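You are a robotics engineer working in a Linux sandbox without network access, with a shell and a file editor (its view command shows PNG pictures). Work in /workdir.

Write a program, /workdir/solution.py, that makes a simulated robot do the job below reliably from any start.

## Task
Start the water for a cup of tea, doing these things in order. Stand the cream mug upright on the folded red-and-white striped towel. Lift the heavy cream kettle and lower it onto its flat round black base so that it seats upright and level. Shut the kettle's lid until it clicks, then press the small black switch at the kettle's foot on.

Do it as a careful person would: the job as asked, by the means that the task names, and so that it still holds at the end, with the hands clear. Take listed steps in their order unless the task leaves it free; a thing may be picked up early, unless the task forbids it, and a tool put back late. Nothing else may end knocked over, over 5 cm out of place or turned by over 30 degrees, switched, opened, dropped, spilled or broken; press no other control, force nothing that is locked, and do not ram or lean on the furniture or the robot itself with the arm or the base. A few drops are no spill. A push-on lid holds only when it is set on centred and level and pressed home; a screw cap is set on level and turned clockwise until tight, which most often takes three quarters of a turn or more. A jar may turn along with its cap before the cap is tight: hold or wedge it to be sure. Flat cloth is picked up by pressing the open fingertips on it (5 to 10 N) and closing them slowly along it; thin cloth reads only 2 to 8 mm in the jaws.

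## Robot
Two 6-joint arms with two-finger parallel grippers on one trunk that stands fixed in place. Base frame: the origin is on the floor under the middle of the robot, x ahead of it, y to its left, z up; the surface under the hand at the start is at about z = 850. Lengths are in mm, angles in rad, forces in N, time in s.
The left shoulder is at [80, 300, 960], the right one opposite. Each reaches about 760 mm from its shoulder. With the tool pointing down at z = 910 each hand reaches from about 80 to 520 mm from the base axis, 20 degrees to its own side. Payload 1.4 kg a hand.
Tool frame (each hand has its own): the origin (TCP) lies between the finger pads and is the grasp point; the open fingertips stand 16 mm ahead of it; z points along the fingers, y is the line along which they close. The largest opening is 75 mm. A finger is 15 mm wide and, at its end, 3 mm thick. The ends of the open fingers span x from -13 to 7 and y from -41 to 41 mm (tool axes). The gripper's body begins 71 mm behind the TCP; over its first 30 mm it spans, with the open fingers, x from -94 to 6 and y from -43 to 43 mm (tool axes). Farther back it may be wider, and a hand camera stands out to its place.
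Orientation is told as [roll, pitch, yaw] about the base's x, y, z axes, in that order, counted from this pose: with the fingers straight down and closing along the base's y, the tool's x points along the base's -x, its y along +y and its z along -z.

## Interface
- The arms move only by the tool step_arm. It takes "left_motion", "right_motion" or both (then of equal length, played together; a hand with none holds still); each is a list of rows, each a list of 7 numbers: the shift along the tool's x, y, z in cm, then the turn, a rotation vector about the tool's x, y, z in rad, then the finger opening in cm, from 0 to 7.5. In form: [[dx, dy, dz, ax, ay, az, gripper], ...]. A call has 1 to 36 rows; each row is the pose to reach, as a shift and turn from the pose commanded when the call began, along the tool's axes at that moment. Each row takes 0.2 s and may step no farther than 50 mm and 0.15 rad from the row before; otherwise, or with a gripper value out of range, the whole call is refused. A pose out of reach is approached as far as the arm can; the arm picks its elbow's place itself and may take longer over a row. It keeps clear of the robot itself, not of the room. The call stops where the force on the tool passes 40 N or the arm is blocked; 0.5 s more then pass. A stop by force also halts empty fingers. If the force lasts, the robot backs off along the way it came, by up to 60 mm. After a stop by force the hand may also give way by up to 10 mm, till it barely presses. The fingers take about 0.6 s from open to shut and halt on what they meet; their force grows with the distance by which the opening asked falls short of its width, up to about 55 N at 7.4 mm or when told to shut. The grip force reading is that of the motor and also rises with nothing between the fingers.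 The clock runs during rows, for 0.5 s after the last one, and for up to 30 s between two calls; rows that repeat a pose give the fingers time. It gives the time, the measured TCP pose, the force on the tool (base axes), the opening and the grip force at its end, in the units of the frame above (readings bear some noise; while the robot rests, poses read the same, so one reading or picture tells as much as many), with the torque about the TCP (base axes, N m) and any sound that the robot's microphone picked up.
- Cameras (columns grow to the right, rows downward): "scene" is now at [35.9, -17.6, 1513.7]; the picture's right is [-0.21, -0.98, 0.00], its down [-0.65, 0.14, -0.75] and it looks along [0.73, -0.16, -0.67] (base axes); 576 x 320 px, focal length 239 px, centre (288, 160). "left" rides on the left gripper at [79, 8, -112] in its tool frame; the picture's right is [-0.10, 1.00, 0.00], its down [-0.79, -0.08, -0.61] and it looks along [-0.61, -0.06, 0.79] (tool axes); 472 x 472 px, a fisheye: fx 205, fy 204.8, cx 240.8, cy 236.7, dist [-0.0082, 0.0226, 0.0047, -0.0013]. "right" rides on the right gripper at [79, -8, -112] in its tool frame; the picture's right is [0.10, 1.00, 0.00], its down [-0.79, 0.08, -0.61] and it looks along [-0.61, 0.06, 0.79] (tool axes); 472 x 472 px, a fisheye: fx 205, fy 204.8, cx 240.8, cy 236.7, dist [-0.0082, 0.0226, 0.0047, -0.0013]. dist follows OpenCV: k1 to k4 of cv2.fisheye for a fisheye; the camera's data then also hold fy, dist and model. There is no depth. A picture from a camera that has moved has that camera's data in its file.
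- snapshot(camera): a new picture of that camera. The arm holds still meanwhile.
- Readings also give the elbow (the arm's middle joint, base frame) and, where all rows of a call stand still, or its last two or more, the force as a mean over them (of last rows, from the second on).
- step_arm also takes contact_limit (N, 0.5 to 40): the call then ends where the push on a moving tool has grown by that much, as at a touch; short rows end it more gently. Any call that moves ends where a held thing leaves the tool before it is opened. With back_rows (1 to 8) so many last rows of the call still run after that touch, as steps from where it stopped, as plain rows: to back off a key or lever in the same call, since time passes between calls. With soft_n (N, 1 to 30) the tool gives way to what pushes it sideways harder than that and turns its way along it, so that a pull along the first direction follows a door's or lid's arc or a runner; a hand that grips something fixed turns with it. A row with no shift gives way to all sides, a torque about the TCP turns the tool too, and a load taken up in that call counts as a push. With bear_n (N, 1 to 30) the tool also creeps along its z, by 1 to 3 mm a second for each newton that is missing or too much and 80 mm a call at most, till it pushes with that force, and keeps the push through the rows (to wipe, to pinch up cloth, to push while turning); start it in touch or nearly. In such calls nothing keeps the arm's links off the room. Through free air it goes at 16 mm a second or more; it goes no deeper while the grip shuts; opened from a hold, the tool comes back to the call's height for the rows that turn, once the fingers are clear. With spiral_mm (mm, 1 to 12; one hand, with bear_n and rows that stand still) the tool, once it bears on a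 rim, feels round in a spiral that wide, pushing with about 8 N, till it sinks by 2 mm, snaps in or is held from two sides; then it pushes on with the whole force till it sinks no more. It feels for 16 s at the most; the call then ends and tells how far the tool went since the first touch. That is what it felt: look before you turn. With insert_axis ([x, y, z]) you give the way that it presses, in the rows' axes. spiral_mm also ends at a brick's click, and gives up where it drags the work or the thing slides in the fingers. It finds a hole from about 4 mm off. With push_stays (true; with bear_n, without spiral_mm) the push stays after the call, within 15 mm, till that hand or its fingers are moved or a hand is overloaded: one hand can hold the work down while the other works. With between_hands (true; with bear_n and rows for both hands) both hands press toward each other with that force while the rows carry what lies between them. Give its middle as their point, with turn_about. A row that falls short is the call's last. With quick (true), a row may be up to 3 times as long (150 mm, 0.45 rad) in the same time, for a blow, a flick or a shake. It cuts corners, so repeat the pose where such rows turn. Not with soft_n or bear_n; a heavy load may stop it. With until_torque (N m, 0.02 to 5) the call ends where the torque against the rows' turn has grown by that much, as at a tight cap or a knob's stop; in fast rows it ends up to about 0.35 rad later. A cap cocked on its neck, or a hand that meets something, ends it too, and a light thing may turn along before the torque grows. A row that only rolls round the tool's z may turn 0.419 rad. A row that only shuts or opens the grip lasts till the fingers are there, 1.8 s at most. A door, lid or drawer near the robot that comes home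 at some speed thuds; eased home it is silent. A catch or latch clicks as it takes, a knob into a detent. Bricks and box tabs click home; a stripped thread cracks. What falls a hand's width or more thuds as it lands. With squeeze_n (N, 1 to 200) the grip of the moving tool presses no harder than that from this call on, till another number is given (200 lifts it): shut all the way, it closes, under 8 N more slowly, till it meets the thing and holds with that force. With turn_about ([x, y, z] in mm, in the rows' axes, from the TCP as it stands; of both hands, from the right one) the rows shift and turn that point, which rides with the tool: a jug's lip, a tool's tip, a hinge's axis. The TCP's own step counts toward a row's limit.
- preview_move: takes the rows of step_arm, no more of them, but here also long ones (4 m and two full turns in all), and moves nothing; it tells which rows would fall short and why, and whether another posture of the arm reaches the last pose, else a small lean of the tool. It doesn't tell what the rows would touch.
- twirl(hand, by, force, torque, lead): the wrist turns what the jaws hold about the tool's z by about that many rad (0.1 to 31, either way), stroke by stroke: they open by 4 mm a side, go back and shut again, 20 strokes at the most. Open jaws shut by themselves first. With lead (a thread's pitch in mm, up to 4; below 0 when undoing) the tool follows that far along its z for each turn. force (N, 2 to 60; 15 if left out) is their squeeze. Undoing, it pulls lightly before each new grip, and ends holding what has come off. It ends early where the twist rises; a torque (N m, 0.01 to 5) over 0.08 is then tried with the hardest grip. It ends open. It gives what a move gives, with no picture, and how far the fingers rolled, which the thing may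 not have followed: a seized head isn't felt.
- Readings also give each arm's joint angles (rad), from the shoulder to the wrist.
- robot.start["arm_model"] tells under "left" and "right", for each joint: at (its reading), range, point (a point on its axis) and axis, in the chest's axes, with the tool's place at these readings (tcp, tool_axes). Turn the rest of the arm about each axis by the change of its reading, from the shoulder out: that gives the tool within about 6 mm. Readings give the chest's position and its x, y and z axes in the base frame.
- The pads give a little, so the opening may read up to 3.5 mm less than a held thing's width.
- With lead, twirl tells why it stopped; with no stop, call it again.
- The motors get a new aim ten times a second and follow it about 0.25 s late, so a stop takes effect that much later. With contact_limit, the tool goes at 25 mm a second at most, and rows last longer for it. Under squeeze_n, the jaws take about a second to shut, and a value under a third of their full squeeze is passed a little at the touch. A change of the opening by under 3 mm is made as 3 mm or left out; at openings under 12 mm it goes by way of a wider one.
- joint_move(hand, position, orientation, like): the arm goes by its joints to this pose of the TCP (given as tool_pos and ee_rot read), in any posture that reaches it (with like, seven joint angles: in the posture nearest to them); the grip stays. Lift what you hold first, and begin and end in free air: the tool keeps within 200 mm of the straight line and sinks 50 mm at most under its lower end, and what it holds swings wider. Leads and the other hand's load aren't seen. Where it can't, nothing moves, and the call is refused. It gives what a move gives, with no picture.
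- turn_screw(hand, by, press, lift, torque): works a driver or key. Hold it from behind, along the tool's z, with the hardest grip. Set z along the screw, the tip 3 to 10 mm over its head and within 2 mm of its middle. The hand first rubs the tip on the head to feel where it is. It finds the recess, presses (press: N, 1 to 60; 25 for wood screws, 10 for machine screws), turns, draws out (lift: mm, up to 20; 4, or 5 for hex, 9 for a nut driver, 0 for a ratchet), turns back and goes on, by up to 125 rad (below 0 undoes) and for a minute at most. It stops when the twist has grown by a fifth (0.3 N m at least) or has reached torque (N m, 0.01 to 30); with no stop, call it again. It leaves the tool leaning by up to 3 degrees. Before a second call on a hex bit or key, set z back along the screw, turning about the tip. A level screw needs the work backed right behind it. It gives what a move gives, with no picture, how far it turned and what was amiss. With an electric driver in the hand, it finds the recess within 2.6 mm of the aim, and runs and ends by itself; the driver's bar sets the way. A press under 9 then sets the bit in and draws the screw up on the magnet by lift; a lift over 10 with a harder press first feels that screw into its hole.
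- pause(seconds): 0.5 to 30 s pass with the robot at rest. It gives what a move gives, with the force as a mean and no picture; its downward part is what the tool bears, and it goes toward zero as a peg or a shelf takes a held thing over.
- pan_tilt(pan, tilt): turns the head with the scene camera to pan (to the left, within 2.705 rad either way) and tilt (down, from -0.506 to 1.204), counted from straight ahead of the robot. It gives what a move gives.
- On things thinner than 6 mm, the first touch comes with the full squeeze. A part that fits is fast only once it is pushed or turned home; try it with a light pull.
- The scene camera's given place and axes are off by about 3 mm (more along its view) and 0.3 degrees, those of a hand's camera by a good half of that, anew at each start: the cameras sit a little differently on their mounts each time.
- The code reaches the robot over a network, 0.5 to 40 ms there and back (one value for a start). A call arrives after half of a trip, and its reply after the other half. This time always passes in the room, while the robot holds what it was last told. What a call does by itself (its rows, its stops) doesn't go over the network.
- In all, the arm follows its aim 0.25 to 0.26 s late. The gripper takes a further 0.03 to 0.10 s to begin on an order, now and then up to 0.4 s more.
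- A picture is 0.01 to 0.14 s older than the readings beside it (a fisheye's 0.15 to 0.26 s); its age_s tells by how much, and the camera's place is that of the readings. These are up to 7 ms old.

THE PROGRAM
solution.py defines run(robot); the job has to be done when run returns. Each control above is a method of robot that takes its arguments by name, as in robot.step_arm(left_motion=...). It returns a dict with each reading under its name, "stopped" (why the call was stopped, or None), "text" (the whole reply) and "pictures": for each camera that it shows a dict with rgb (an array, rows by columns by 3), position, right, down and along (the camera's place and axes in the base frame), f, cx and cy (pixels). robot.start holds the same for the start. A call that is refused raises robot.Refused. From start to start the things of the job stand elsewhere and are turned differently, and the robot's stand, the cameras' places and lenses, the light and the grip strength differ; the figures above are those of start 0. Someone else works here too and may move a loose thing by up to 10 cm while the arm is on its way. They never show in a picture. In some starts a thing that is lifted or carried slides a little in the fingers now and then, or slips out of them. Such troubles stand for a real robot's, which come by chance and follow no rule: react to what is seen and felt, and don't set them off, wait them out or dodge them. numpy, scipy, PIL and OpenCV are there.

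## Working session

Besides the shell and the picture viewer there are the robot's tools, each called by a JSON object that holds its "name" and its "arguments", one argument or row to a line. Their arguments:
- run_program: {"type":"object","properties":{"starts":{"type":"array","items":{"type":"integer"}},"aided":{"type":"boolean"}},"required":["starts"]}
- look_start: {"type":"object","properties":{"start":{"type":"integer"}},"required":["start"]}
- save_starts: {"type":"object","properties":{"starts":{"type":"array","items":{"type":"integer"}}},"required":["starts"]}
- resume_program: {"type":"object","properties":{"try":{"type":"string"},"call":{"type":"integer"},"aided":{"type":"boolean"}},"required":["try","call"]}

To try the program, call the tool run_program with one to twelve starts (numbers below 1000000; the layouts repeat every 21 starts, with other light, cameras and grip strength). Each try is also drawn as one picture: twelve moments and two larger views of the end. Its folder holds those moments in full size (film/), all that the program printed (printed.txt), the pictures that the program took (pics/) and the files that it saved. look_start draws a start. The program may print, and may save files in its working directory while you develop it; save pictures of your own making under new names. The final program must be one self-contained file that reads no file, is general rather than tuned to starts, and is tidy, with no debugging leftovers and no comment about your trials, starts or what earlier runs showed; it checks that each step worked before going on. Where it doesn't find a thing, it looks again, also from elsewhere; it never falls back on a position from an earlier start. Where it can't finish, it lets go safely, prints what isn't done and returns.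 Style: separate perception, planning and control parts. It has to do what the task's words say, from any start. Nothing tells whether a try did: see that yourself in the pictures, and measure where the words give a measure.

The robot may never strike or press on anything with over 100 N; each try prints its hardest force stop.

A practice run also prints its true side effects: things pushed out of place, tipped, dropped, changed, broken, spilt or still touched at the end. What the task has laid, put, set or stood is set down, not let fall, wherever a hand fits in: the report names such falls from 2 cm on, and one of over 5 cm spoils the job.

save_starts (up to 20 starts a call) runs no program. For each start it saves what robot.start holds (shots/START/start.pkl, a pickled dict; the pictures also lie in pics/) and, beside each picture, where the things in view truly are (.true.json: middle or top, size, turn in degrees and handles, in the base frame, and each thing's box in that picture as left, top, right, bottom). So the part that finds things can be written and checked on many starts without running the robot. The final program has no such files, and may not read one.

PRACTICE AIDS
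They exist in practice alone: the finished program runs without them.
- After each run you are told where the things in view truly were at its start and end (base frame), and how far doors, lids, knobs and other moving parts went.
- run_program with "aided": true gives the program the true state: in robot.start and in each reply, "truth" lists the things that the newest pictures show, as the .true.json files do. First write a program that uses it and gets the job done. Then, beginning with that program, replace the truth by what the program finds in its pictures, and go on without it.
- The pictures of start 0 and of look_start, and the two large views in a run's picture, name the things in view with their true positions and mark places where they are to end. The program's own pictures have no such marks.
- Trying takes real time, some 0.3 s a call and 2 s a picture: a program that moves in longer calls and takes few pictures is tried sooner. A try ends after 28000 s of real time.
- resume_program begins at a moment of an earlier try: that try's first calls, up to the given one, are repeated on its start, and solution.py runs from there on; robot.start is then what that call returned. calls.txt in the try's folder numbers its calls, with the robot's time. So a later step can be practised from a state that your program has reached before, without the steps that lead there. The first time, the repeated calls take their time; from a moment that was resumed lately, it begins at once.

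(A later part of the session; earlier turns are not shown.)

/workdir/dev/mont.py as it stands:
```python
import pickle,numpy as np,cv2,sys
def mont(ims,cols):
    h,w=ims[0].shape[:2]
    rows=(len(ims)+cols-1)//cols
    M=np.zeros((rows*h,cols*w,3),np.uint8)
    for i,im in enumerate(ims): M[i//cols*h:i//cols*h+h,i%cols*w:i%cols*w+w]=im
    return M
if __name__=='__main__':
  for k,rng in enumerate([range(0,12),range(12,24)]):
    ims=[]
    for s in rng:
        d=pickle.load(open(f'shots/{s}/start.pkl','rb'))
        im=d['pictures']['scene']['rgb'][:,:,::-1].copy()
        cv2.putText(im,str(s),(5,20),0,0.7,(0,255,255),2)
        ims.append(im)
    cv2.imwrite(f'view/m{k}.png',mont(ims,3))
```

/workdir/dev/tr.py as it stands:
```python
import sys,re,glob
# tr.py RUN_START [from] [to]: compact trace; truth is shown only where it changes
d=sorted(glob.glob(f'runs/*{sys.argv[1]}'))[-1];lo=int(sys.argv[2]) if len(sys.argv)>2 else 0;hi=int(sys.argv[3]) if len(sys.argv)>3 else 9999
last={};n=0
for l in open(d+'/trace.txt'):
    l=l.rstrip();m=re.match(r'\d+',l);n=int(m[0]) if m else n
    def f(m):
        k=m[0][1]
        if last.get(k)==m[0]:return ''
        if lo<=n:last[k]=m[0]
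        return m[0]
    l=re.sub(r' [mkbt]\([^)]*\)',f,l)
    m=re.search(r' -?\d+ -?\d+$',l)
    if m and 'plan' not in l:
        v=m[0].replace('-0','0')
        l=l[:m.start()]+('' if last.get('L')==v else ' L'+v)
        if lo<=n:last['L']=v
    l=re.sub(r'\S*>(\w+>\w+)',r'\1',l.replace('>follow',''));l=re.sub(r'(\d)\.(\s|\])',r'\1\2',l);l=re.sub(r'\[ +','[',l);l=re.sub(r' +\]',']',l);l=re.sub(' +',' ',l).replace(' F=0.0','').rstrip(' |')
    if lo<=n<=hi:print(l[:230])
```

{"name": "run_program", "arguments": {
  "starts": [1,2,4,5,6,7],
  "aided": true
}}

```text
start 1: the program ran to its end; ended at 410 s after 201 calls; force stops 0; side effects: none; picture: runs/024_start1/film.png
truly, at the start (base frame, mm): mug middle [511.0, -68.0, 897.0], turned -176.0 degrees; folded tea towel middle [528.0, 422.0, 858.0], turned -87.0 degrees; kettle middle [648.0, 189.0, 948.0], turned -163.0 degrees; kettle base top [712.0, -53.0, 867.0], turned 3.0 degrees; kettle lid middle [627.0, 182.0, 1106.0], turned to 81.9 degrees (shut 0.0, open 82.0); kettle switch middle [596.0, 274.0, 872.0], turned to -0.0 degrees (shut 0.0, open 14.0); tasting counter fifth bay top drawer middle [562.0, 238.0, 706.0], slid to -0.0 (shut 0.0, open 336.0); wooden spoon middle [536.0, -494.0, 858.0], turned -87.0 degrees; tasting bowl middle [471.0, 665.0, 878.0], turned 3.0 degrees; rice cooker heat dial middle [773.0, 340.0, 902.0], turned to 210.0 degrees (shut 210.0, open 0.0); kettle base middle [712.0, -53.0, 861.0], turned -87.0 degrees; tasting counter fifth bay middle drawer middle [555.0, 237.0, 501.0], slid to 0.0 (shut 0.0, open 336.0); tasting counter sixth door middle [460.0, -362.0, 461.0], turned to 0.0 degrees (shut 0.0, open 92.0)
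truly, at the end (base frame, mm): mug middle [510.0, 398.0, 914.0], turned -133.0 degrees; folded tea towel middle [528.0, 422.0, 858.0], turned -87.0 degrees; kettle middle [687.0, -70.0, 964.0], turned -150.0 degrees; kettle lid middle [711.0, -57.0, 1065.0], turned to -0.0 degrees (shut 0.0, open 82.0); kettle switch middle [618.0, 1.0, 888.0], turned to 0.0 degrees (shut 0.0, open 14.0); wooden spoon middle [536.0, -494.0, 858.0], turned -87.0 degrees
truly, parts that move: kettle lid turns from 0 (shut) to 82 (open) degrees: 81.9 at the start, -0 to 82 on the way, -0 at the end; kettle switch turns from 0 (shut) to 14 (open) degrees: -0 at the start, -0 to -0 on the way, 0 at the end; tasting counter fifth bay top drawer slides from 0 (shut) to 336 (open) mm: -0 at the start, -0 to -0 on the way, -0 at the end; rice cooker heat dial turns from 210 (shut) to 0 (open) degrees: 210 at the start, 210 to 210 on the way, 210 at the end; tasting counter fifth bay middle drawer slides from 0 (shut) to 336 (open) mm: 0 at the start, 0 to 0 on the way, 0 at the end; tasting counter sixth door turns from 0 (shut) to 92 (open) degrees: 0 at the start, 0 to 0 on the way, 0 at the end; blender speed dial turns from 0 (shut) to 120 (open) degrees: 0 at the start, 0 to 0 on the way, 0 at the end; food steamer heat dial turns from 210 (shut) to 0 (open) degrees: 210 at the start, 210 to 210 on the way, 210 at the end
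Trouble before the kettle sits on its base: no hand can take the kettle to the base.
Trouble before the kettle sits on its base: no hand can take the kettle to the base.
Trouble before the kettle sits on its base: no hand can take the kettle to the base.
Trouble before the kettle sits on its base: no hand can take the kettle to the base.
Trouble before the kettle sits on its base: no hand can take the kettle to the base.
Trouble before the kettle sits on its base: no hand can take the kettle to the base.
Not done: the kettle sits on its base; the switch is on.
cpu 45s

start 2: the program ran to its end; ended at 279 s after 145 calls; force stops 0; side effects: none; picture: runs/024_start2/film.png
truly, at the start (base frame, mm): mug middle [470.0, -107.0, 897.0], turned 81.0 degrees; folded tea towel middle [527.0, 173.0, 858.0], turned -34.0 degrees; kettle middle [723.0, -54.0, 948.0], turned -94.0 degrees; kettle base top [625.0, -341.0, 867.0], turned -7.0 degrees; kettle lid middle [722.0, -76.0, 1106.0], turned to 81.9 degrees (shut 0.0, open 82.0); kettle switch middle [625.0, -71.0, 872.0], turned to -0.0 degrees (shut 0.0, open 14.0); tasting bowl middle [475.0, 480.0, 878.0], turned -3.0 degrees; kettle base middle [625.0, -341.0, 861.0], turned -97.0 degrees; wooden spoon middle [477.0, -541.0, 858.0], turned -93.0 degrees; tasting counter fifth bay top drawer middle [581.0, 184.0, 706.0], slid to -0.0 (shut 0.0, open 336.0); tasting bowl middle [482.0, 620.0, 878.0], turned -3.0 degrees; rice cooker heat dial middle [801.0, 263.0, 902.0], turned to 210.0 degrees (shut 210.0, open 0.0); tasting counter sixth door middle [415.0, -402.0, 461.0], turned to 0.0 degrees (shut 0.0, open 92.0); tasting counter fifth bay middle drawer middle [573.0, 184.0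, 501.0], slid to 0.0 (shut 0.0, open 336.0); saucepan middle [830.0, -419.0, 899.0], turned -93.0 degrees; saucepan lid middle [834.0, -336.0, 965.0], turned -93.0 degrees
truly, at the end (base frame, mm): mug middle [515.0, 184.0, 914.0], turned 112.0 degrees; folded tea towel middle [527.0, 173.0, 858.0], turned -34.0 degrees; kettle middle [755.0, -37.0, 948.0], turned -78.0 degrees; kettle base top [625.0, -341.0, 867.0], turned -7.0 degrees; kettle lid middle [760.0, -59.0, 1106.0], turned to 81.9 degrees (shut 0.0, open 82.0); kettle switch middle [665.0, -80.0, 872.0], turned to 0.0 degrees (shut 0.0, open 14.0); tasting bowl middle [475.0, 480.0, 878.0], turned -3.0 degrees; wooden spoon middle [477.0, -541.0, 858.0], turned -93.0 degrees; tasting bowl middle [482.0, 620.0, 878.0], turned -3.0 degrees; tasting bowl middle [489.0, 760.0, 878.0], turned -3.0 degrees; kettle base middle [625.0, -341.0, 861.0], turned -97.0 degrees
truly, parts that move: kettle lid turns from 0 (shut) to 82 (open) degrees: 81.9 at the start, 81.7 to 81.9 on the way, 81.9 at the end; kettle switch turns from 0 (shut) to 14 (open) degrees: -0 at the start, -0 to -0 on the way, 0 at the end; tasting counter fifth bay top drawer slides from 0 (shut) to 336 (open) mm: -0 at the start, -0 to -0 on the way, -0 at the end; rice cooker heat dial turns from 210 (shut) to 0 (open) degrees: 210 at the start, 210 to 210 on the way, 210 at the end; tasting counter sixth door turns from 0 (shut) to 92 (open) degrees: 0 at the start, 0 to 0 on the way, 0 at the end; tasting counter fifth bay middle drawer slides from 0 (shut) to 336 (open) mm: 0 at the start, 0 to 0 on the way, 0 at the end; blender speed dial turns from 0 (shut) to 120 (open) degrees: 0 at the start, 0 to 0 on the way, 0 at the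 end
Trouble before the mug stands on the towel: the left hand's camera doesn't show the mug where it was.
Trouble before the kettle sits on its base: the right arm was stopped: stopped in row 2 (right hand): the arm was blocked; the commanded pose is now the measured one.
Trouble before the kettle sits on its base: there is no clear way for the kettle.
Trouble before the kettle sits on its base: there is no clear way for the kettle.
Trouble before the kettle sits on its base: no hand can take the kettle to the base.
Trouble before the kettle sits on its base: no hand can take the kettle to the base.
Trouble before the kettle sits on its base: no hand can take the kettle to the base.
Trouble before the kettle sits on its base: no hand can take the kettle to the base.
Trouble before the kettle sits on its base: no hand can take the kettle to the base.
Not done: the kettle sits on its base; the lid is shut; the switch is on.
cpu 28s

start 4: the program ran to its end; ended at 202 s after 127 calls; force stops 0; side effects: none; picture: runs/024_start4/film.png
truly, at the start (base frame, mm): mug middle [453.0, 159.0, 897.0], turned 81.0 degrees; folded tea towel middle [518.0, 453.0, 858.0], turned -75.0 degrees; kettle middle [647.0, 175.0, 948.0], turned -83.0 degrees; kettle base top [664.0, -83.0, 867.0], turned 104.0 degrees; kettle lid middle [650.0, 153.0, 1106.0], turned to 81.9 degrees (shut 0.0, open 82.0); kettle switch middle [554.0, 139.0, 872.0], turned to -0.0 degrees (shut 0.0, open 14.0); tasting counter fifth bay top drawer middle [538.0, 294.0, 706.0], slid to -0.0 (shut 0.0, open 336.0); wooden spoon middle [560.0, -438.0, 858.0], turned -83.0 degrees; kettle base middle [664.0, -83.0, 861.0], turned 14.0 degrees; tasting bowl middle [424.0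, 683.0, 878.0], turned 7.0 degrees; tasting counter fifth bay middle drawer middle [531.0, 293.0, 501.0], slid to 0.0 (shut 0.0, open 336.0); tasting counter sixth door middle [475.0, -311.0, 461.0], turned to 0.0 degrees (shut 0.0, open 92.0)
truly, at the end (base frame, mm): mug middle [518.0, 454.0, 914.0], turned 115.0 degrees; folded tea towel middle [518.0, 453.0, 858.0], turned -75.0 degrees; kettle middle [644.0, -107.0, 964.0], turned -134.0 degrees; kettle lid middle [664.0, -88.0, 1065.0], turned to -0.0 degrees (shut 0.0, open 82.0); kettle switch middle [559.0, -58.0, 879.0], turned to 14.0 degrees (shut 0.0, open 14.0); tasting bowl middle [424.0, 683.0, 878.0], turned 7.0 degrees; wooden spoon middle [560.0, -438.0, 858.0], turned -83.0 degrees
truly, parts that move: kettle lid turns from 0 (shut) to 82 (open) degrees: 81.9 at the start, -0 to 81.9 on the way, -0 at the end; kettle switch turns from 0 (shut) to 14 (open) degrees: -0 at the start, -0 to 14 on the way, 14 at the end; tasting counter fifth bay top drawer slides from 0 (shut) to 336 (open) mm: -0 at the start, -0 to -0 on the way, -0 at the end; tasting counter fifth bay middle drawer slides from 0 (shut) to 336 (open) mm: 0 at the start, 0 to 0 on the way, 0 at the end; tasting counter sixth door turns from 0 (shut) to 92 (open) degrees: 0 at the start, 0 to 0 on the way, 0 at the end; rice cooker heat dial turns from 210 (shut) to 0 (open) degrees: 210 at the start, 210 to 210 on the way, 210 at the end; blender speed dial turns from 0 (shut) to 120 (open) degrees: 0 at the start, 0 to 0 on the way, 0 at the end
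Done: the mug stands on the towel; the kettle sits on its base; the lid is shut; the switch is on.
cpu 12s

start 5: the program ran to its end; ended at 158 s after 83 calls; force stops 0; side effects: mug tipped; picture: runs/024_start5/film.png
truly, at the start (base frame, mm): mug middle [496.0, -100.0, 897.0], turned 78.0 degrees; folded tea towel middle [571.0, 411.0, 858.0], turned -84.0 degrees; kettle middle [626.0, 149.0, 948.0], turned -72.0 degrees; kettle base top [697.0, -123.0, 867.0], turned 0.0 degrees; kettle lid middle [633.0, 129.0, 1106.0], turned to 81.9 degrees (shut 0.0, open 82.0); kettle switch middle [542.0, 96.0, 872.0], turned to -0.0 degrees (shut 0.0, open 14.0); tasting counter fifth bay top drawer middle [562.0, 180.0, 706.0], slid to -0.0 (shut 0.0, open 336.0); wooden spoon middle [498.0, -549.0, 858.0], turned -90.0 degrees; tasting bowl middle [494.0, 606.0, 878.0], turned 0.0 degrees; kettle base middle [697.0, -123.0, 861.0], turned -90.0 degrees; rice cooker heat dial middle [778.0, 272.0, 902.0], turned to 210.0 degrees (shut 210.0, open 0.0); tasting counter fifth bay middle drawer middle [555.0, 180.0, 501.0], slid to 0.0 (shut 0.0, open 336.0); tasting counter sixth door middle [429.0, -414.0, 461.0], turned to 0.0 degrees (shut 0.0, open 92.0)
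truly, at the end (base frame, mm): mug middle [484.0, 160.0, 895.0], turned 19.0 degrees; folded tea towel middle [571.0, 411.0, 858.0], turned -84.0 degrees; kettle middle [626.0, 149.0, 948.0], turned -72.0 degrees; kettle base top [697.0, -123.0, 867.0], turned 0.0 degrees; kettle lid middle [633.0, 129.0, 1106.0], turned to 81.8 degrees (shut 0.0, open 82.0); kettle switch middle [542.0, 96.0, 872.0], turned to 0.0 degrees (shut 0.0, open 14.0); tasting bowl middle [494.0, 606.0, 878.0], turned 0.0 degrees; wooden spoon middle [498.0, -549.0, 858.0], turned -90.0 degrees; tasting bowl middle [494.0, 746.0, 878.0], turned 0.0 degrees
truly, parts that move: kettle lid turns from 0 (shut) to 82 (open) degrees: 81.9 at the start, 81.8 to 81.9 on the way, 81.8 at the end; kettle switch turns from 0 (shut) to 14 (open) degrees: -0 at the start, -0 to -0 on the way, 0 at the end; tasting counter fifth bay top drawer slides from 0 (shut) to 336 (open) mm: -0 at the start, -0 to -0 on the way, -0 at the end; rice cooker heat dial turns from 210 (shut) to 0 (open) degrees: 210 at the start, 210 to 210 on the way, 210 at the end; tasting counter fifth bay middle drawer slides from 0 (shut) to 336 (open) mm: 0 at the start, 0 to 0 on the way, 0 at the end; tasting counter sixth door turns from 0 (shut) to 92 (open) degrees: 0 at the start, 0 to 0 on the way, 0 at the end
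Trouble before the mug stands on the towel: the left hand's camera doesn't show the mug where it was.
Trouble before the mug stands on the towel: the left arm was stopped: stopped in row 27 (left hand): the held thing left the tool; the commanded pose is now the measured one.
Trouble before the mug stands on the towel: the left hand's camera doesn't show the mug where it was.
Trouble before the mug stands on the towel: the left hand's camera doesn't show the mug where it was.
Trouble before the mug stands on the towel: the left hand's camera doesn't show the mug where it was.
Trouble before the mug stands on the towel: the left hand's camera doesn't show the mug where it was.
Trouble before the mug stands on the towel: the left hand's camera doesn't show the mug where it was.
Not done: the mug stands on the towel; the kettle sits on its base; the lid is shut; the switch is on.
cpu 13s

start 6: the program ran to its end; ended at 181 s after 111 calls; force stops 0; side effects: none; picture: runs/024_start6/film.png
truly, at the start (base frame, mm): mug middle [449.0, -142.0, 897.0], turned -80.0 degrees; folded tea towel middle [486.0, 157.0, 858.0], turned -166.0 degrees; kettle middle [631.0, -100.0, 948.0], turned -89.0 degrees; kettle base top [634.0, -412.0, 867.0], turned 174.0 degrees; kettle lid middle [632.0, -121.0, 1106.0], turned to 81.9 degrees (shut 0.0, open 82.0); kettle switch middle [535.0, -125.0, 872.0], turned to -0.0 degrees (shut 0.0, open 14.0); tasting bowl middle [465.0, 430.0, 878.0], turned 1.0 degrees; tasting counter fifth bay top drawer middle [534.0, 201.0, 706.0], slid to -0.0 (shut 0.0, open 336.0); wooden spoon middle [476.0, -529.0, 858.0], turned -89.0 degrees; kettle base middle [634.0, -412.0, 861.0], turned 84.0 degrees;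 tasting bowl middle [463.0, 570.0, 878.0], turned 1.0 degrees; rice cooker heat dial middle [749.0, 294.0, 902.0], turned to 210.0 degrees (shut 210.0, open 0.0); tasting counter fifth bay middle drawer middle [527.0, 201.0, 501.0], slid to 0.0 (shut 0.0, open 336.0); tasting counter sixth door middle [405.0, -394.0, 461.0], turned to 0.0 degrees (shut 0.0, open 92.0)
truly, at the end (base frame, mm): mug middle [488.0, 135.0, 914.0], turned -49.0 degrees; folded tea towel middle [486.0, 157.0, 858.0], turned -166.0 degrees; kettle middle [626.0, -444.0, 964.0], turned -104.0 degrees; kettle lid middle [634.0, -417.0, 1065.0], turned to -0.0 degrees (shut 0.0, open 82.0); kettle switch middle [528.0, -443.0, 879.0], turned to 14.0 degrees (shut 0.0, open 14.0); tasting bowl middle [463.0, 570.0, 878.0], turned 1.0 degrees; tasting bowl middle [465.0, 430.0, 878.0], turned 1.0 degrees; wooden spoon middle [476.0, -529.0, 858.0], turned -89.0 degrees; tasting bowl middle [462.0, 710.0, 878.0], turned 1.0 degrees; kettle base middle [634.0, -412.0, 861.0], turned 84.0 degrees; tasting bowl middle [460.0, 850.0, 878.0], turned 1.0 degrees
truly, parts that move: kettle lid turns from 0 (shut) to 82 (open) degrees: 81.9 at the start, -0 to 82 on the way, -0 at the end; kettle switch turns from 0 (shut) to 14 (open) degrees: -0 at the start, -0 to 14 on the way, 14 at the end; tasting counter fifth bay top drawer slides from 0 (shut) to 336 (open) mm: -0 at the start, -0 to -0 on the way, -0 at the end; rice cooker heat dial turns from 210 (shut) to 0 (open) degrees: 210 at the start, 210 to 210 on the way, 210 at the end; tasting counter fifth bay middle drawer slides from 0 (shut) to 336 (open) mm: 0 at the start, 0 to 0 on the way, 0 at the end; tasting counter sixth door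 turns from 0 (shut) to 92 (open) degrees: 0 at the start, 0 to 0 on the way, 0 at the end; blender speed dial turns from 0 (shut) to 120 (open) degrees: 0 at the start, 0 to 0 on the way, 0 at the end
Done: the mug stands on the towel; the kettle sits on its base; the lid is shut; the switch is on.
cpu 13s

start 7: the program ran to its end; ended at 265 s after 161 calls; force stops 0; side effects: none; picture: runs/024_start7/film.png
truly, at the start (base frame, mm): mug middle [425.0, -243.0, 897.0], turned 144.0 degrees; folded tea towel middle [594.0, 156.0, 858.0], turned 155.0 degrees; kettle middle [707.0, -105.0, 948.0], turned -101.0 degrees; kettle base top [654.0, -416.0, 867.0], turned -2.0 degrees; kettle lid middle [703.0, -127.0, 1106.0], turned to 81.9 degrees (shut 0.0, open 82.0); kettle switch middle [607.0, -110.0, 872.0], turned to -0.0 degrees (shut 0.0, open 14.0); tasting bowl middle [503.0, 355.0, 878.0], turned -3.0 degrees; kettle base middle [654.0, -416.0, 861.0], turned -92.0 degrees; tasting bowl middle [510.0, 495.0, 878.0], turned -3.0 degrees; tasting counter fifth bay top drawer middle [559.0, 152.0, 706.0], slid to -0.0 (shut 0.0, open 336.0); wooden spoon middle [455.0, -573.0, 858.0], turned -93.0 degrees; tasting bowl middle [517.0, 634.0, 878.0], turned -3.0 degrees; blender speed dial middle [879.0, -265.0, 935.0], turned to 0.0 degrees (shut 0.0, open 120.0); rice cooker heat dial middle [780.0, 231.0, 902.0], turned to 210.0 degrees (shut 210.0, open 0.0); saucepan lid middle [861.0, -461.0, 965.0], turned -93.0 degrees; saucepan middle [857.0, -544.0, 899.0], turned -93.0 degrees
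truly, at the end (base frame, mm): mug middle [568.0, 158.0, 914.0], turned 173.0 degrees; folded tea towel middle [594.0, 156.0, 858.0], turned 155.0 degrees; kettle middle [638.0, -444.0, 964.0], turned -120.0 degrees; kettle lid middle [652.0, -420.0, 1065.0], turned to -0.0 degrees (shut 0.0, open 82.0); kettle switch middle [543.0, -417.0, 879.0], turned to 14.0 degrees (shut 0.0, open 14.0); wooden spoon middle [455.0, -573.0, 858.0], turned -93.0 degrees; tasting bowl middle [510.0, 495.0, 878.0], turned -3.0 degrees; tasting bowl middle [503.0, 355.0, 878.0], turned -3.0 degrees; tasting bowl middle [517.0, 634.0, 878.0], turned -3.0 degrees; tasting bowl middle [525.0, 774.0, 878.0], turned -3.0 degrees; kettle base middle [654.0, -416.0, 861.0], turned -92.0 degrees
truly, parts that move: kettle lid turns from 0 (shut) to 82 (open) degrees: 81.9 at the start, -0 to 82 on the way, -0 at the end; kettle switch turns from 0 (shut) to 14 (open) degrees: -0 at the start, -0 to 14 on the way, 14 at the end; tasting counter fifth bay top drawer slides from 0 (shut) to 336 (open) mm: -0 at the start, -0 to -0 on the way, -0 at the end; blender speed dial turns from 0 (shut) to 120 (open) degrees: 0 at the start, 0 to 0 on the way, 0 at the end; rice cooker heat dial turns from 210 (shut) to 0 (open) degrees: 210 at the start, 210 to 210 on the way, 210 at the end; tasting counter fifth bay middle drawer slides from 0 (shut) to 336 (open) mm: 0 at the start, 0 to 0 on the way, 0 at the end
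Trouble before the mug stands on the towel: the mug is not between the fingers.
Trouble before the mug stands on the towel: the mug is not between the fingers.
Done: the mug stands on the towel; the kettle sits on its base; the lid is shut; the switch is on.
cpu 16s
```

```bash
cd /workdir && python3 dev/tr.py _start1 | grep -nE "survey|plan|##|track" | cut -c1-220 | tail -32
```

```text
134:140 survey towel(526,408,850 y0 t0.0) mug(527,406,867 y-133 t0.0) base(891,364,850 y-0 t0.0) kettle(715,-60,850 y-147 t0.0) m22/51 b35/62 k74/132
136:## Trouble before the kettle sits on its base: no hand can take the kettle to the base.
137:143 survey towel(530,412,850 y0 t0.0) mug(527,406,867 y-133 t0.0) kettle(732,-57,850 y-148 t0.0) m48/50 k108/141
138:145 survey towel(530,412,850 y0 t0.0) mug(527,406,867 y-133 t0.0) kettle(732,-57,850 y-148 t0.0) m48/51 k110/149
139:147 survey towel(530,412,850 y0 t0.0) kettle(732,-57,850 y-148 t0.0) mug(524,402,867 y-131 t0.0) k104/139 m46/51
142:149 survey towel(530,412,850 y0 t0.0) kettle(732,-57,850 y-148 t0.0) mug(524,402,867 y-131 t0.0) k122/145 m45/55
146:152 survey towel(530,412,850 y0 t0.0) kettle(732,-57,850 y-148 t0.0) mug(524,402,867 y-131 t0.0) base(909,368,850 y-0 t0.0) k49/130 m12/50 b42/62
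148:## Trouble before the kettle sits on its base: no hand can take the kettle to the base.
149:155 survey towel(530,412,850 y0 t0.0) kettle(732,-57,850 y-148 t0.0) mug(524,402,867 y-131 t0.0) k103/141 m41/51
150:157 survey towel(530,412,850 y0 t0.0) kettle(732,-57,850 y-148 t0.0) mug(530,410,867 y-133 t0.0) k110/149 m46/51
151:159 survey towel(530,412,850 y0 t0.0) kettle(732,-57,850 y-148 t0.0) mug(524,403,867 y-130 t0.0) k102/139 m46/51
154:161 survey towel(530,412,850 y0 t0.0) kettle(732,-57,850 y-148 t0.0) mug(524,403,867 y-130 t0.0) k124/146 m49/57
158:164 survey towel(530,412,850 y0 t0.0) kettle(732,-57,850 y-148 t0.0) mug(524,403,867 y-130 t0.0) base(909,370,850 y-0 t0.0) k30/131 m15/50 b33/62
160:## Trouble before the kettle sits on its base: no hand can take the kettle to the base.
161:167 survey towel(530,412,850 y0 t0.0) kettle(732,-57,850 y-148 t0.0) mug(524,403,867 y-130 t0.0) k108/141 m46/51
162:169 survey towel(530,412,850 y0 t0.0) kettle(732,-57,850 y-148 t0.0) mug(529,410,867 y-133 t0.0) k111/149 m46/51
163:171 survey towel(530,412,850 y0 t0.0) kettle(732,-57,850 y-148 t0.0) mug(524,403,867 y-131 t0.0) k102/139 m46/51
166:173 survey towel(530,412,850 y0 t0.0) kettle(732,-57,850 y-148 t0.0) mug(524,403,867 y-131 t0.0) k125/146 m45/55
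170:176 survey towel(530,412,850 y0 t0.0) kettle(732,-57,850 y-148 t0.0) mug(524,403,867 y-131 t0.0) base(903,357,850 y0 t0.0) k112/131 m12/50 b30/62
172:## Trouble before the kettle sits on its base: no hand can take the kettle to the base.
173:179 survey towel(530,412,850 y0 t0.0) kettle(732,-57,850 y-148 t0.0) mug(524,403,867 y-131 t0.0) k105/141 m39/51
174:181 survey towel(530,412,850 y0 t0.0) kettle(732,-57,850 y-148 t0.0) mug(529,410,867 y-133 t0.0) k115/149 m45/51
175:183 survey towel(530,412,850 y0 t0.0) kettle(732,-57,850 y-148 t0.0) mug(524,403,867 y-132 t0.0) k107/139 m46/51
178:185 survey towel(530,412,850 y0 t0.0) kettle(732,-57,850 y-148 t0.0) mug(524,403,867 y-132 t0.0) k124/145 m47/57
182:188 survey towel(530,412,850 y0 t0.0) kettle(732,-57,850 y-148 t0.0) mug(524,403,867 y-132 t0.0) base(885,347,850 y-0 t0.0) k64/145 m15/50 b46/62
184:## Trouble before the kettle sits on its base: no hand can take the kettle to the base.
185:191 survey towel(530,412,850 y0 t0.0) kettle(732,-57,850 y-148 t0.0) mug(524,403,867 y-132 t0.0) k104/141 m42/51
186:193 survey towel(530,412,850 y0 t0.0) kettle(732,-57,850 y-148 t0.0) mug(530,410,867 y-133 t0.0) k115/149 m47/51
187:195 survey towel(530,412,850 y0 t0.0) kettle(732,-57,850 y-148 t0.0) mug(524,403,867 y-131 t0.0) k101/139 m46/51
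190:197 survey towel(530,412,850 y0 t0.0) kettle(732,-57,850 y-148 t0.0) mug(524,403,867 y-131 t0.0) k124/146 m45/56
194:200 survey towel(530,412,850 y0 t0.0) kettle(732,-57,850 y-148 t0.0) mug(524,403,867 y-131 t0.0) base(902,359,850 y0 t0.0) k114/132 m29/50 b45/62
196:## Not done: the kettle sits on its base; the switch is on.
```

```bash
cd /workdir && python3 dev/tr.py _start1 60 140 | cut -c1-200 | grep -vE "press|travel"
```

```text
60 122s l12 approach>settle p=[577 82 933] off=[-0.2 -0.2 -0.3][0.1 0.1 0.2] w=48.3 m(523,412,867 y-133 t0) k(690,178,850 y-118 t0) b(712,-53) t(528,422) L 82 0
61 align left True err [-0.3 -1.8 6.3][-1.3 -1.9 -1.3] kettle(694,176,850 y-119 t0.0) b55/62 k80/101
62 124s l2 take_hold>settle p=[573 86 929] off=[-1.6 0.9 -4.1][0.2 0.5 0.1] w=48.3
63 124s l2 take_hold>settle p=[576 84 936] off=[0.6 -1.5 3.2][-0.3 -0.5 -0.2] w=48.3
64 128s l15 take_hold>settle p=[649 59 934] off=[-2.1 -2.2 1.2][-0.1 0.2 -0.3] w=48.3 k(692,177,850 y-116 t0)
65 align left True err [-1.1 -2.3 6.3][-1.4 -1.7 -0.7] kettle(697,175,850 y-117 t0.0) b52/62 k50/62
66 129s l3 take_hold>settle p=[658 56 936] off=[-1.2 -2.4 2.6][0 0.1 -0.2] w=48.3 k(695,176,850 y-113 t0)
67 130s l2 take_hold>settle p=[659 56 936] off=[0 -2 2.5][-0.2 -0.4 -0.2] w=48.3
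68 131s l2 take_hold>settle p=[659 60 930] off=[0.2 2 -2.9][0.2 0.4 0.4] w=48.3 k(695,175,850 y-113 t0)
69 132s l2 take_hold>settle p=[659 58 932] off=[-0.1 -0.1 -1][-0 -0.1 0.1] w=48.3
70 134s l6 take_hold>set_opening p=[658 55 932] off=[-1.2 -3.1 -1.1][-2.1 0.5 0.1] w=21.9 k(696,176,850 y-112 t0)
71 inhand True kettle(701,172,851 y-114 t0.1) slide [4.3 -2.2 0.9][-0.1 -0 2.8] k42/52
72 137s l13 seat_kettle>lift p=[660 56 937] off=[2.1 0.7 4.9][-0.3 -0.6 0.2] F=11.2 w=21.9
73 140s l10 seat_kettle>lift p=[660 56 957] off=[2.1 1 -2.2][0.6 -0.3 -0] F=14.0 w=21.9 k(697,176,866 y-113 t1)
74 141s l2 bring>settle p=[660 56 958] off=[1.6 1 -1][0.5 -0.4 -0.1] F=13.7 w=21.9 k(697,176,868 y-113 t1)
75 inhand True kettle(703,174,878 y-114 t0.4) slide [0.3 -0.2 -0.2][-0.3 0.1 0.2] k43/53
77 track (True, True) kettle(702,175,872 y-113 t1.2) base(716,-56,850 y-0 t0.0) b56/57 k55/68 m3/29 ; b61/62 k72/72 m42/51
78 inhand True kettle(702,175,872 y-114 t1.2) slide [-0 -0.1 0.1][0 -0.1 -0.1] k44/53
80 track (True, True) kettle(701,175,872 y-113 t1.4) base(716,-56,850 y-0 t0.0) b54/54 k54/69 m5/29 ; b60/62 k67/68 m42/51
81 146s l18 hover>carry p=[614 -124 974] off=[2.2 1.4 5.5][-0.5 -1 0.5] F=13.7 w=21.9 k(712,-47,892 y-149 t1)
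82 147s l2 bring>settle p=[614 -124 974] off=[2.2 1.4 5.8][-0.5 -1 0.4] F=13.7 w=21.9
83 148s l2 bring>settle p=[612 -126 971] off=[0.1 -0.5 3][-0.2 -0.6 0] F=13.2 w=21.9 k(711,-50,889 y-150 t0)
84 inhand True kettle(717,-57,893 y-151 t1.2) slide [0.3 0.1 0.7][0.1 -0.6 -1] k36/52
86 track (True, True) kettle(716,-53,891 y-150 t0.7) base(716,-55,850 y-0 t0.0) b10/10 k51/61 m43/50 ; b43/45 k80/99 m41/51
87 149s l3 bring>settle p=[613 -124 963] off=[-0.5 1.5 -0.4][0.4 -0 -0.1] F=13.2 w=21.9 k(711,-51,881 y-149 t1)
88 inhand True kettle(716,-53,883 y-150 t0.6) slide [0.5 0.5 -0.1][0.2 -0.1 -0.2] k34/52
90 track (True, True) kettle(713,-54,883 y-150 t0.5) base(716,-55,850 y-0 t0.0) b9/9 k48/60 m46/50 ; b42/43 k86/101 m41/51
91 151s l2 bring>settle p=[613 -127 964] off=[-0.6 0.1 -0.1][0.3 -0 -0.1] F=13.2 w=21.9 k(713,-52,882 y-149 t0)
92 inhand True kettle(716,-55,883 y-150 t0.3) slide [-0.2 0.2 -0.1][0 0.1 0.1] k35/52
94 track (True, True) kettle(717,-55,884 y-150 t0.4) base(716,-55,850 y-0 t0.0) b8/8 k48/59 m46/50 ; b44/44 k85/102 m41/51
95 154s l9 seat_kettle>set_down p=[615 -126 948] off=[1.4 0.1 3.2][-0 -0.4 0.1] F=13.2 w=21.9 k(713,-54,866 y-150 t0)
96 157s l15 seat_kettle>set_down p=[612 -126 941] off=[-1.3 0.2 -3.5][-0.2 0.8 -0.4] w=21.9 k(714,-54,866 y-150 t0)
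97 158s l2 seat_kettle>let_go p=[614 -126 948] off=[0.2 0.3 -0][-0.2 0 0.1] w=21.6
98 160s l6 let_go>set_opening p=[613 -125 947] off=[-0.2 0.8 -1][-0 0.2 0] w=47.6
99 164s l15 let_go>withdraw p=[561 -65 940] off=[-0.7 0 -1.6][-0 0.4 -0] w=47.6
100 166s l8 let_go>withdraw p=[507 6 989] off=[0.5 -0.2 2.6][-0.2 -0.4 0.3] w=47.6
102 track (True, True) kettle(716,-58,867 y-151 t0.0) base(716,-55,850 y-0 t0.0) b13/14 k108/121 m22/28 ; b38/43 k120/125 m4/13
105 survey base(716,-55,850 y-0 t0.0) towel(530,412,850 y0 t0.0) kettle(716,-58,867 y-151 t0.0) mug(527,406,867 y-133 t0.0) b29/32 k124/140 m46/50
107 align right True err [18.8 3.2 -34.3][3.4 7.6 -4.8] kettle(714,-58,867 y-155 t0.0) b7/11 k85/93
108 185s r10 shut_lid>settle p=[601 -74 1130] off=[-0 -0.2 -0.7][-0.1 0.2 0.3] w=0.0
109 189s r16 shut_lid p=[693 -32 1098] off=[0.4 -0.1 2.4][0.3 -0.3 0.1] w=0.0 L 3 0
110 190s r2 shut_lid>settle p=[698 -30 1089] off=[-0.1 -0.9 0.3][0.1 -0 0.1] w=0.0
116 200s r7 shut_lid>withdraw p=[698 -30 1112] off=[-0.2 -1.1 2.2][0.3 -0.5 -0.1] w=0.0
117 203s r15 shut_lid>withdraw p=[513 -98 1127] off=[-0.8 -0.1 -3.6][-0.2 0.5 0.1] w=0.0
119 survey towel(530,412,850 y0 t0.0) mug(527,406,867 y-133 t0.0) kettle(733,-57,850 y-148 t0.0) m46/50 k108/141
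121 survey towel(530,412,850 y0 t0.0) mug(527,406,867 y-133 t0.0) kettle(733,-57,850 y-148 t0.0) m47/51 k116/148
123 survey towel(526,408,850 y0 t0.0) mug(527,406,867 y-133 t0.0) kettle(733,-57,850 y-148 t0.0) m35/49 k105/140
125 align left True err [8.3 -8.4 8.9][0.3 -0.4 2.2] m48/57 k119/145
125 survey towel(526,408,850 y0 t0.0) mug(527,406,867 y-133 t0.0) kettle(733,-57,850 y-148 t0.0) m48/57 k119/145
128 align right True err [24.9 2.9 -34.5][6.5 8.3 -0.4] m40/52 k79/129
128 survey towel(526,408,850 y0 t0.0) mug(527,406,867 y-133 t0.0) base(903,380,850 y0 t0.0) kettle(724,-60,850 y-149 t0.0) m24/52 b39/62 k65/130
## Trouble before the kettle sits on its base: no hand can take the kettle to the base.
131 survey towel(530,412,850 y0 t0.0) mug(527,406,867 y-133 t0.0) kettle(733,-57,850 y-148 t0.0) m45/50 k107/141
133 survey towel(530,412,850 y0 t0.0) mug(527,406,867 y-133 t0.0) kettle(733,-57,850 y-148 t0.0) m46/51 k114/148
135 survey towel(526,408,850 y0 t0.0) mug(527,406,867 y-133 t0.0) kettle(733,-57,850 y-148 t0.0) m37/49 k103/140
137 align left True err [7.6 -9.7 9.9][0.3 -0.3 2.8] m43/54 k123/146
137 survey towel(526,408,850 y0 t0.0) mug(527,406,867 y-133 t0.0) kettle(733,-57,850 y-148 t0.0) m43/54 k123/146
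140 align right True err [29.4 2.6 -39.1][6.4 8.6 -0.4] m41/52 k87/131
140 survey towel(526,408,850 y0 t0.0) mug(527,406,867 y-133 t0.0) base(891,364,850 y-0 t0.0) kettle(715,-60,850 y-147 t0.0) m22/51 b35/62 k74/132
```

```bash
cd /workdir && cat dev/v.py | head -30; ls runs/024_start1 | head -60 | tr '\n' ' '; python3 dev/tr.py _start1 | grep -E "align right|press" | cut -c1-200 | head -20
```

```text
import sys,cv2,numpy as np,glob
sys.path.insert(0,'dev')
from mont import mont
# usage: v.py scale cols files...
sc=float(sys.argv[1]);cols=int(sys.argv[2]);ims=[]
for f in sys.argv[3:]:
    im=cv2.imread(f)
    if im.shape[0]==im.shape[1]: im=im[::-1,::-1]
    im=(255*(im/255.)**0.7).astype(np.uint8)
    im=cv2.resize(im,None,fx=sc,fy=sc,interpolation=cv2.INTER_CUBIC)
    cv2.putText(im,f.split('/')[-1][:-4],(5,15),0,0.5,(0,255,255),1)
    ims.append(im)
H=max(i.shape[0] for i in ims);W=max(i.shape[1] for i in ims)
ims=[np.pad(i,((0,H-i.shape[0]),(0,W-i.shape[1]),(0,0))) for i in ims]
cv2.imwrite('view/v.png',mont(ims,cols))
calls.txt film film.png fit006.jpg fit008.jpg fit010.jpg fit013.jpg fit015.jpg fit019.jpg fit025.jpg fit034.jpg fit036.jpg fit038.jpg fit041.jpg fit043.jpg fit049.jpg fit055.jpg fit057.jpg fit059.jpg fit061.jpg fit065.jpg fit071.jpg fit075.jpg fit076.jpg fit077.jpg fit078.jpg fit079.jpg fit080.jpg fit084.jpg fit085.jpg fit086.jpg fit088.jpg fit089.jpg fit090.jpg fit092.jpg fit093.jpg fit094.jpg fit101.jpg fit102.jpg fit105.jpg fit107.jpg fit119.jpg fit121.jpg fit123.jpg fit125.jpg fit128.jpg fit131.jpg fit133.jpg fit135.jpg fit137.jpg fit140.jpg fit143.jpg fit145.jpg fit147.jpg fit149.jpg fit152.jpg fit155.jpg fit157.jpg fit159.jpg fit161.jpg 57 align right True err [3.6 16 -12.7][5 8 -1.9] kettle(695,176,850 y-119 t0.0) b62/62 k124/125 m42/51
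107 align right True err [18.8 3.2 -34.3][3.4 7.6 -4.8] kettle(714,-58,867 y-155 t0.0) b7/11 k85/93
111 191s r4 shut_lid>press p=[698 -27 1085] off=[0.5 2.6 9.4][0.7 -2.1 0] F=-2.0 w=0.0 L 2 0
112 192s r4 shut_lid>press p=[699 -28 1082] off=[1.1 1.5 6.7][0.6 -2 -0] F=-4.5 w=0.0
113 194s r4 shut_lid>press p=[699 -28 1080] off=[1.2 1.7 4.8][0.6 -0.8 0.1] F=-7.0 w=0.0
114 195s r4 shut_lid>press p=[697 -29 1075] off=[-1 0.8 0][0.1 -0.2 0.1] F=-9.5 w=0.0 heard: click L 0 0
115 198s r11 shut_lid>press p=[698 -29 1084] off=[-0.1 0.4 9.2][0.1 -1.1 0] w=0.0
128 align right True err [24.9 2.9 -34.5][6.5 8.3 -0.4] m40/52 k79/129
140 align right True err [29.4 2.6 -39.1][6.4 8.6 -0.4] m41/52 k87/131
152 align right True err [31.7 2 -40.6][6.4 8.5 0.2] k109/132 m37/50
164 align right True err [33.1 0.6 -40.1][6.6 8.3 0.4] k112/132 m37/50
176 align right True err [33.2 1.5 -37.1][6.4 8.6 0.3] k112/132 m40/50
188 align right True err [32 1.3 -36.1][6.4 8.7 0.3] k104/132 m43/50
200 align right True err [31.8 1.1 -38.5][6.5 8.5 0.2] k112/132 m39/50
```

```bash
cd /workdir && python3 dev/v.py 1.6 2 runs/024_start1/fit105.jpg runs/024_start1/fit119.jpg
```

```text
(no output)
```

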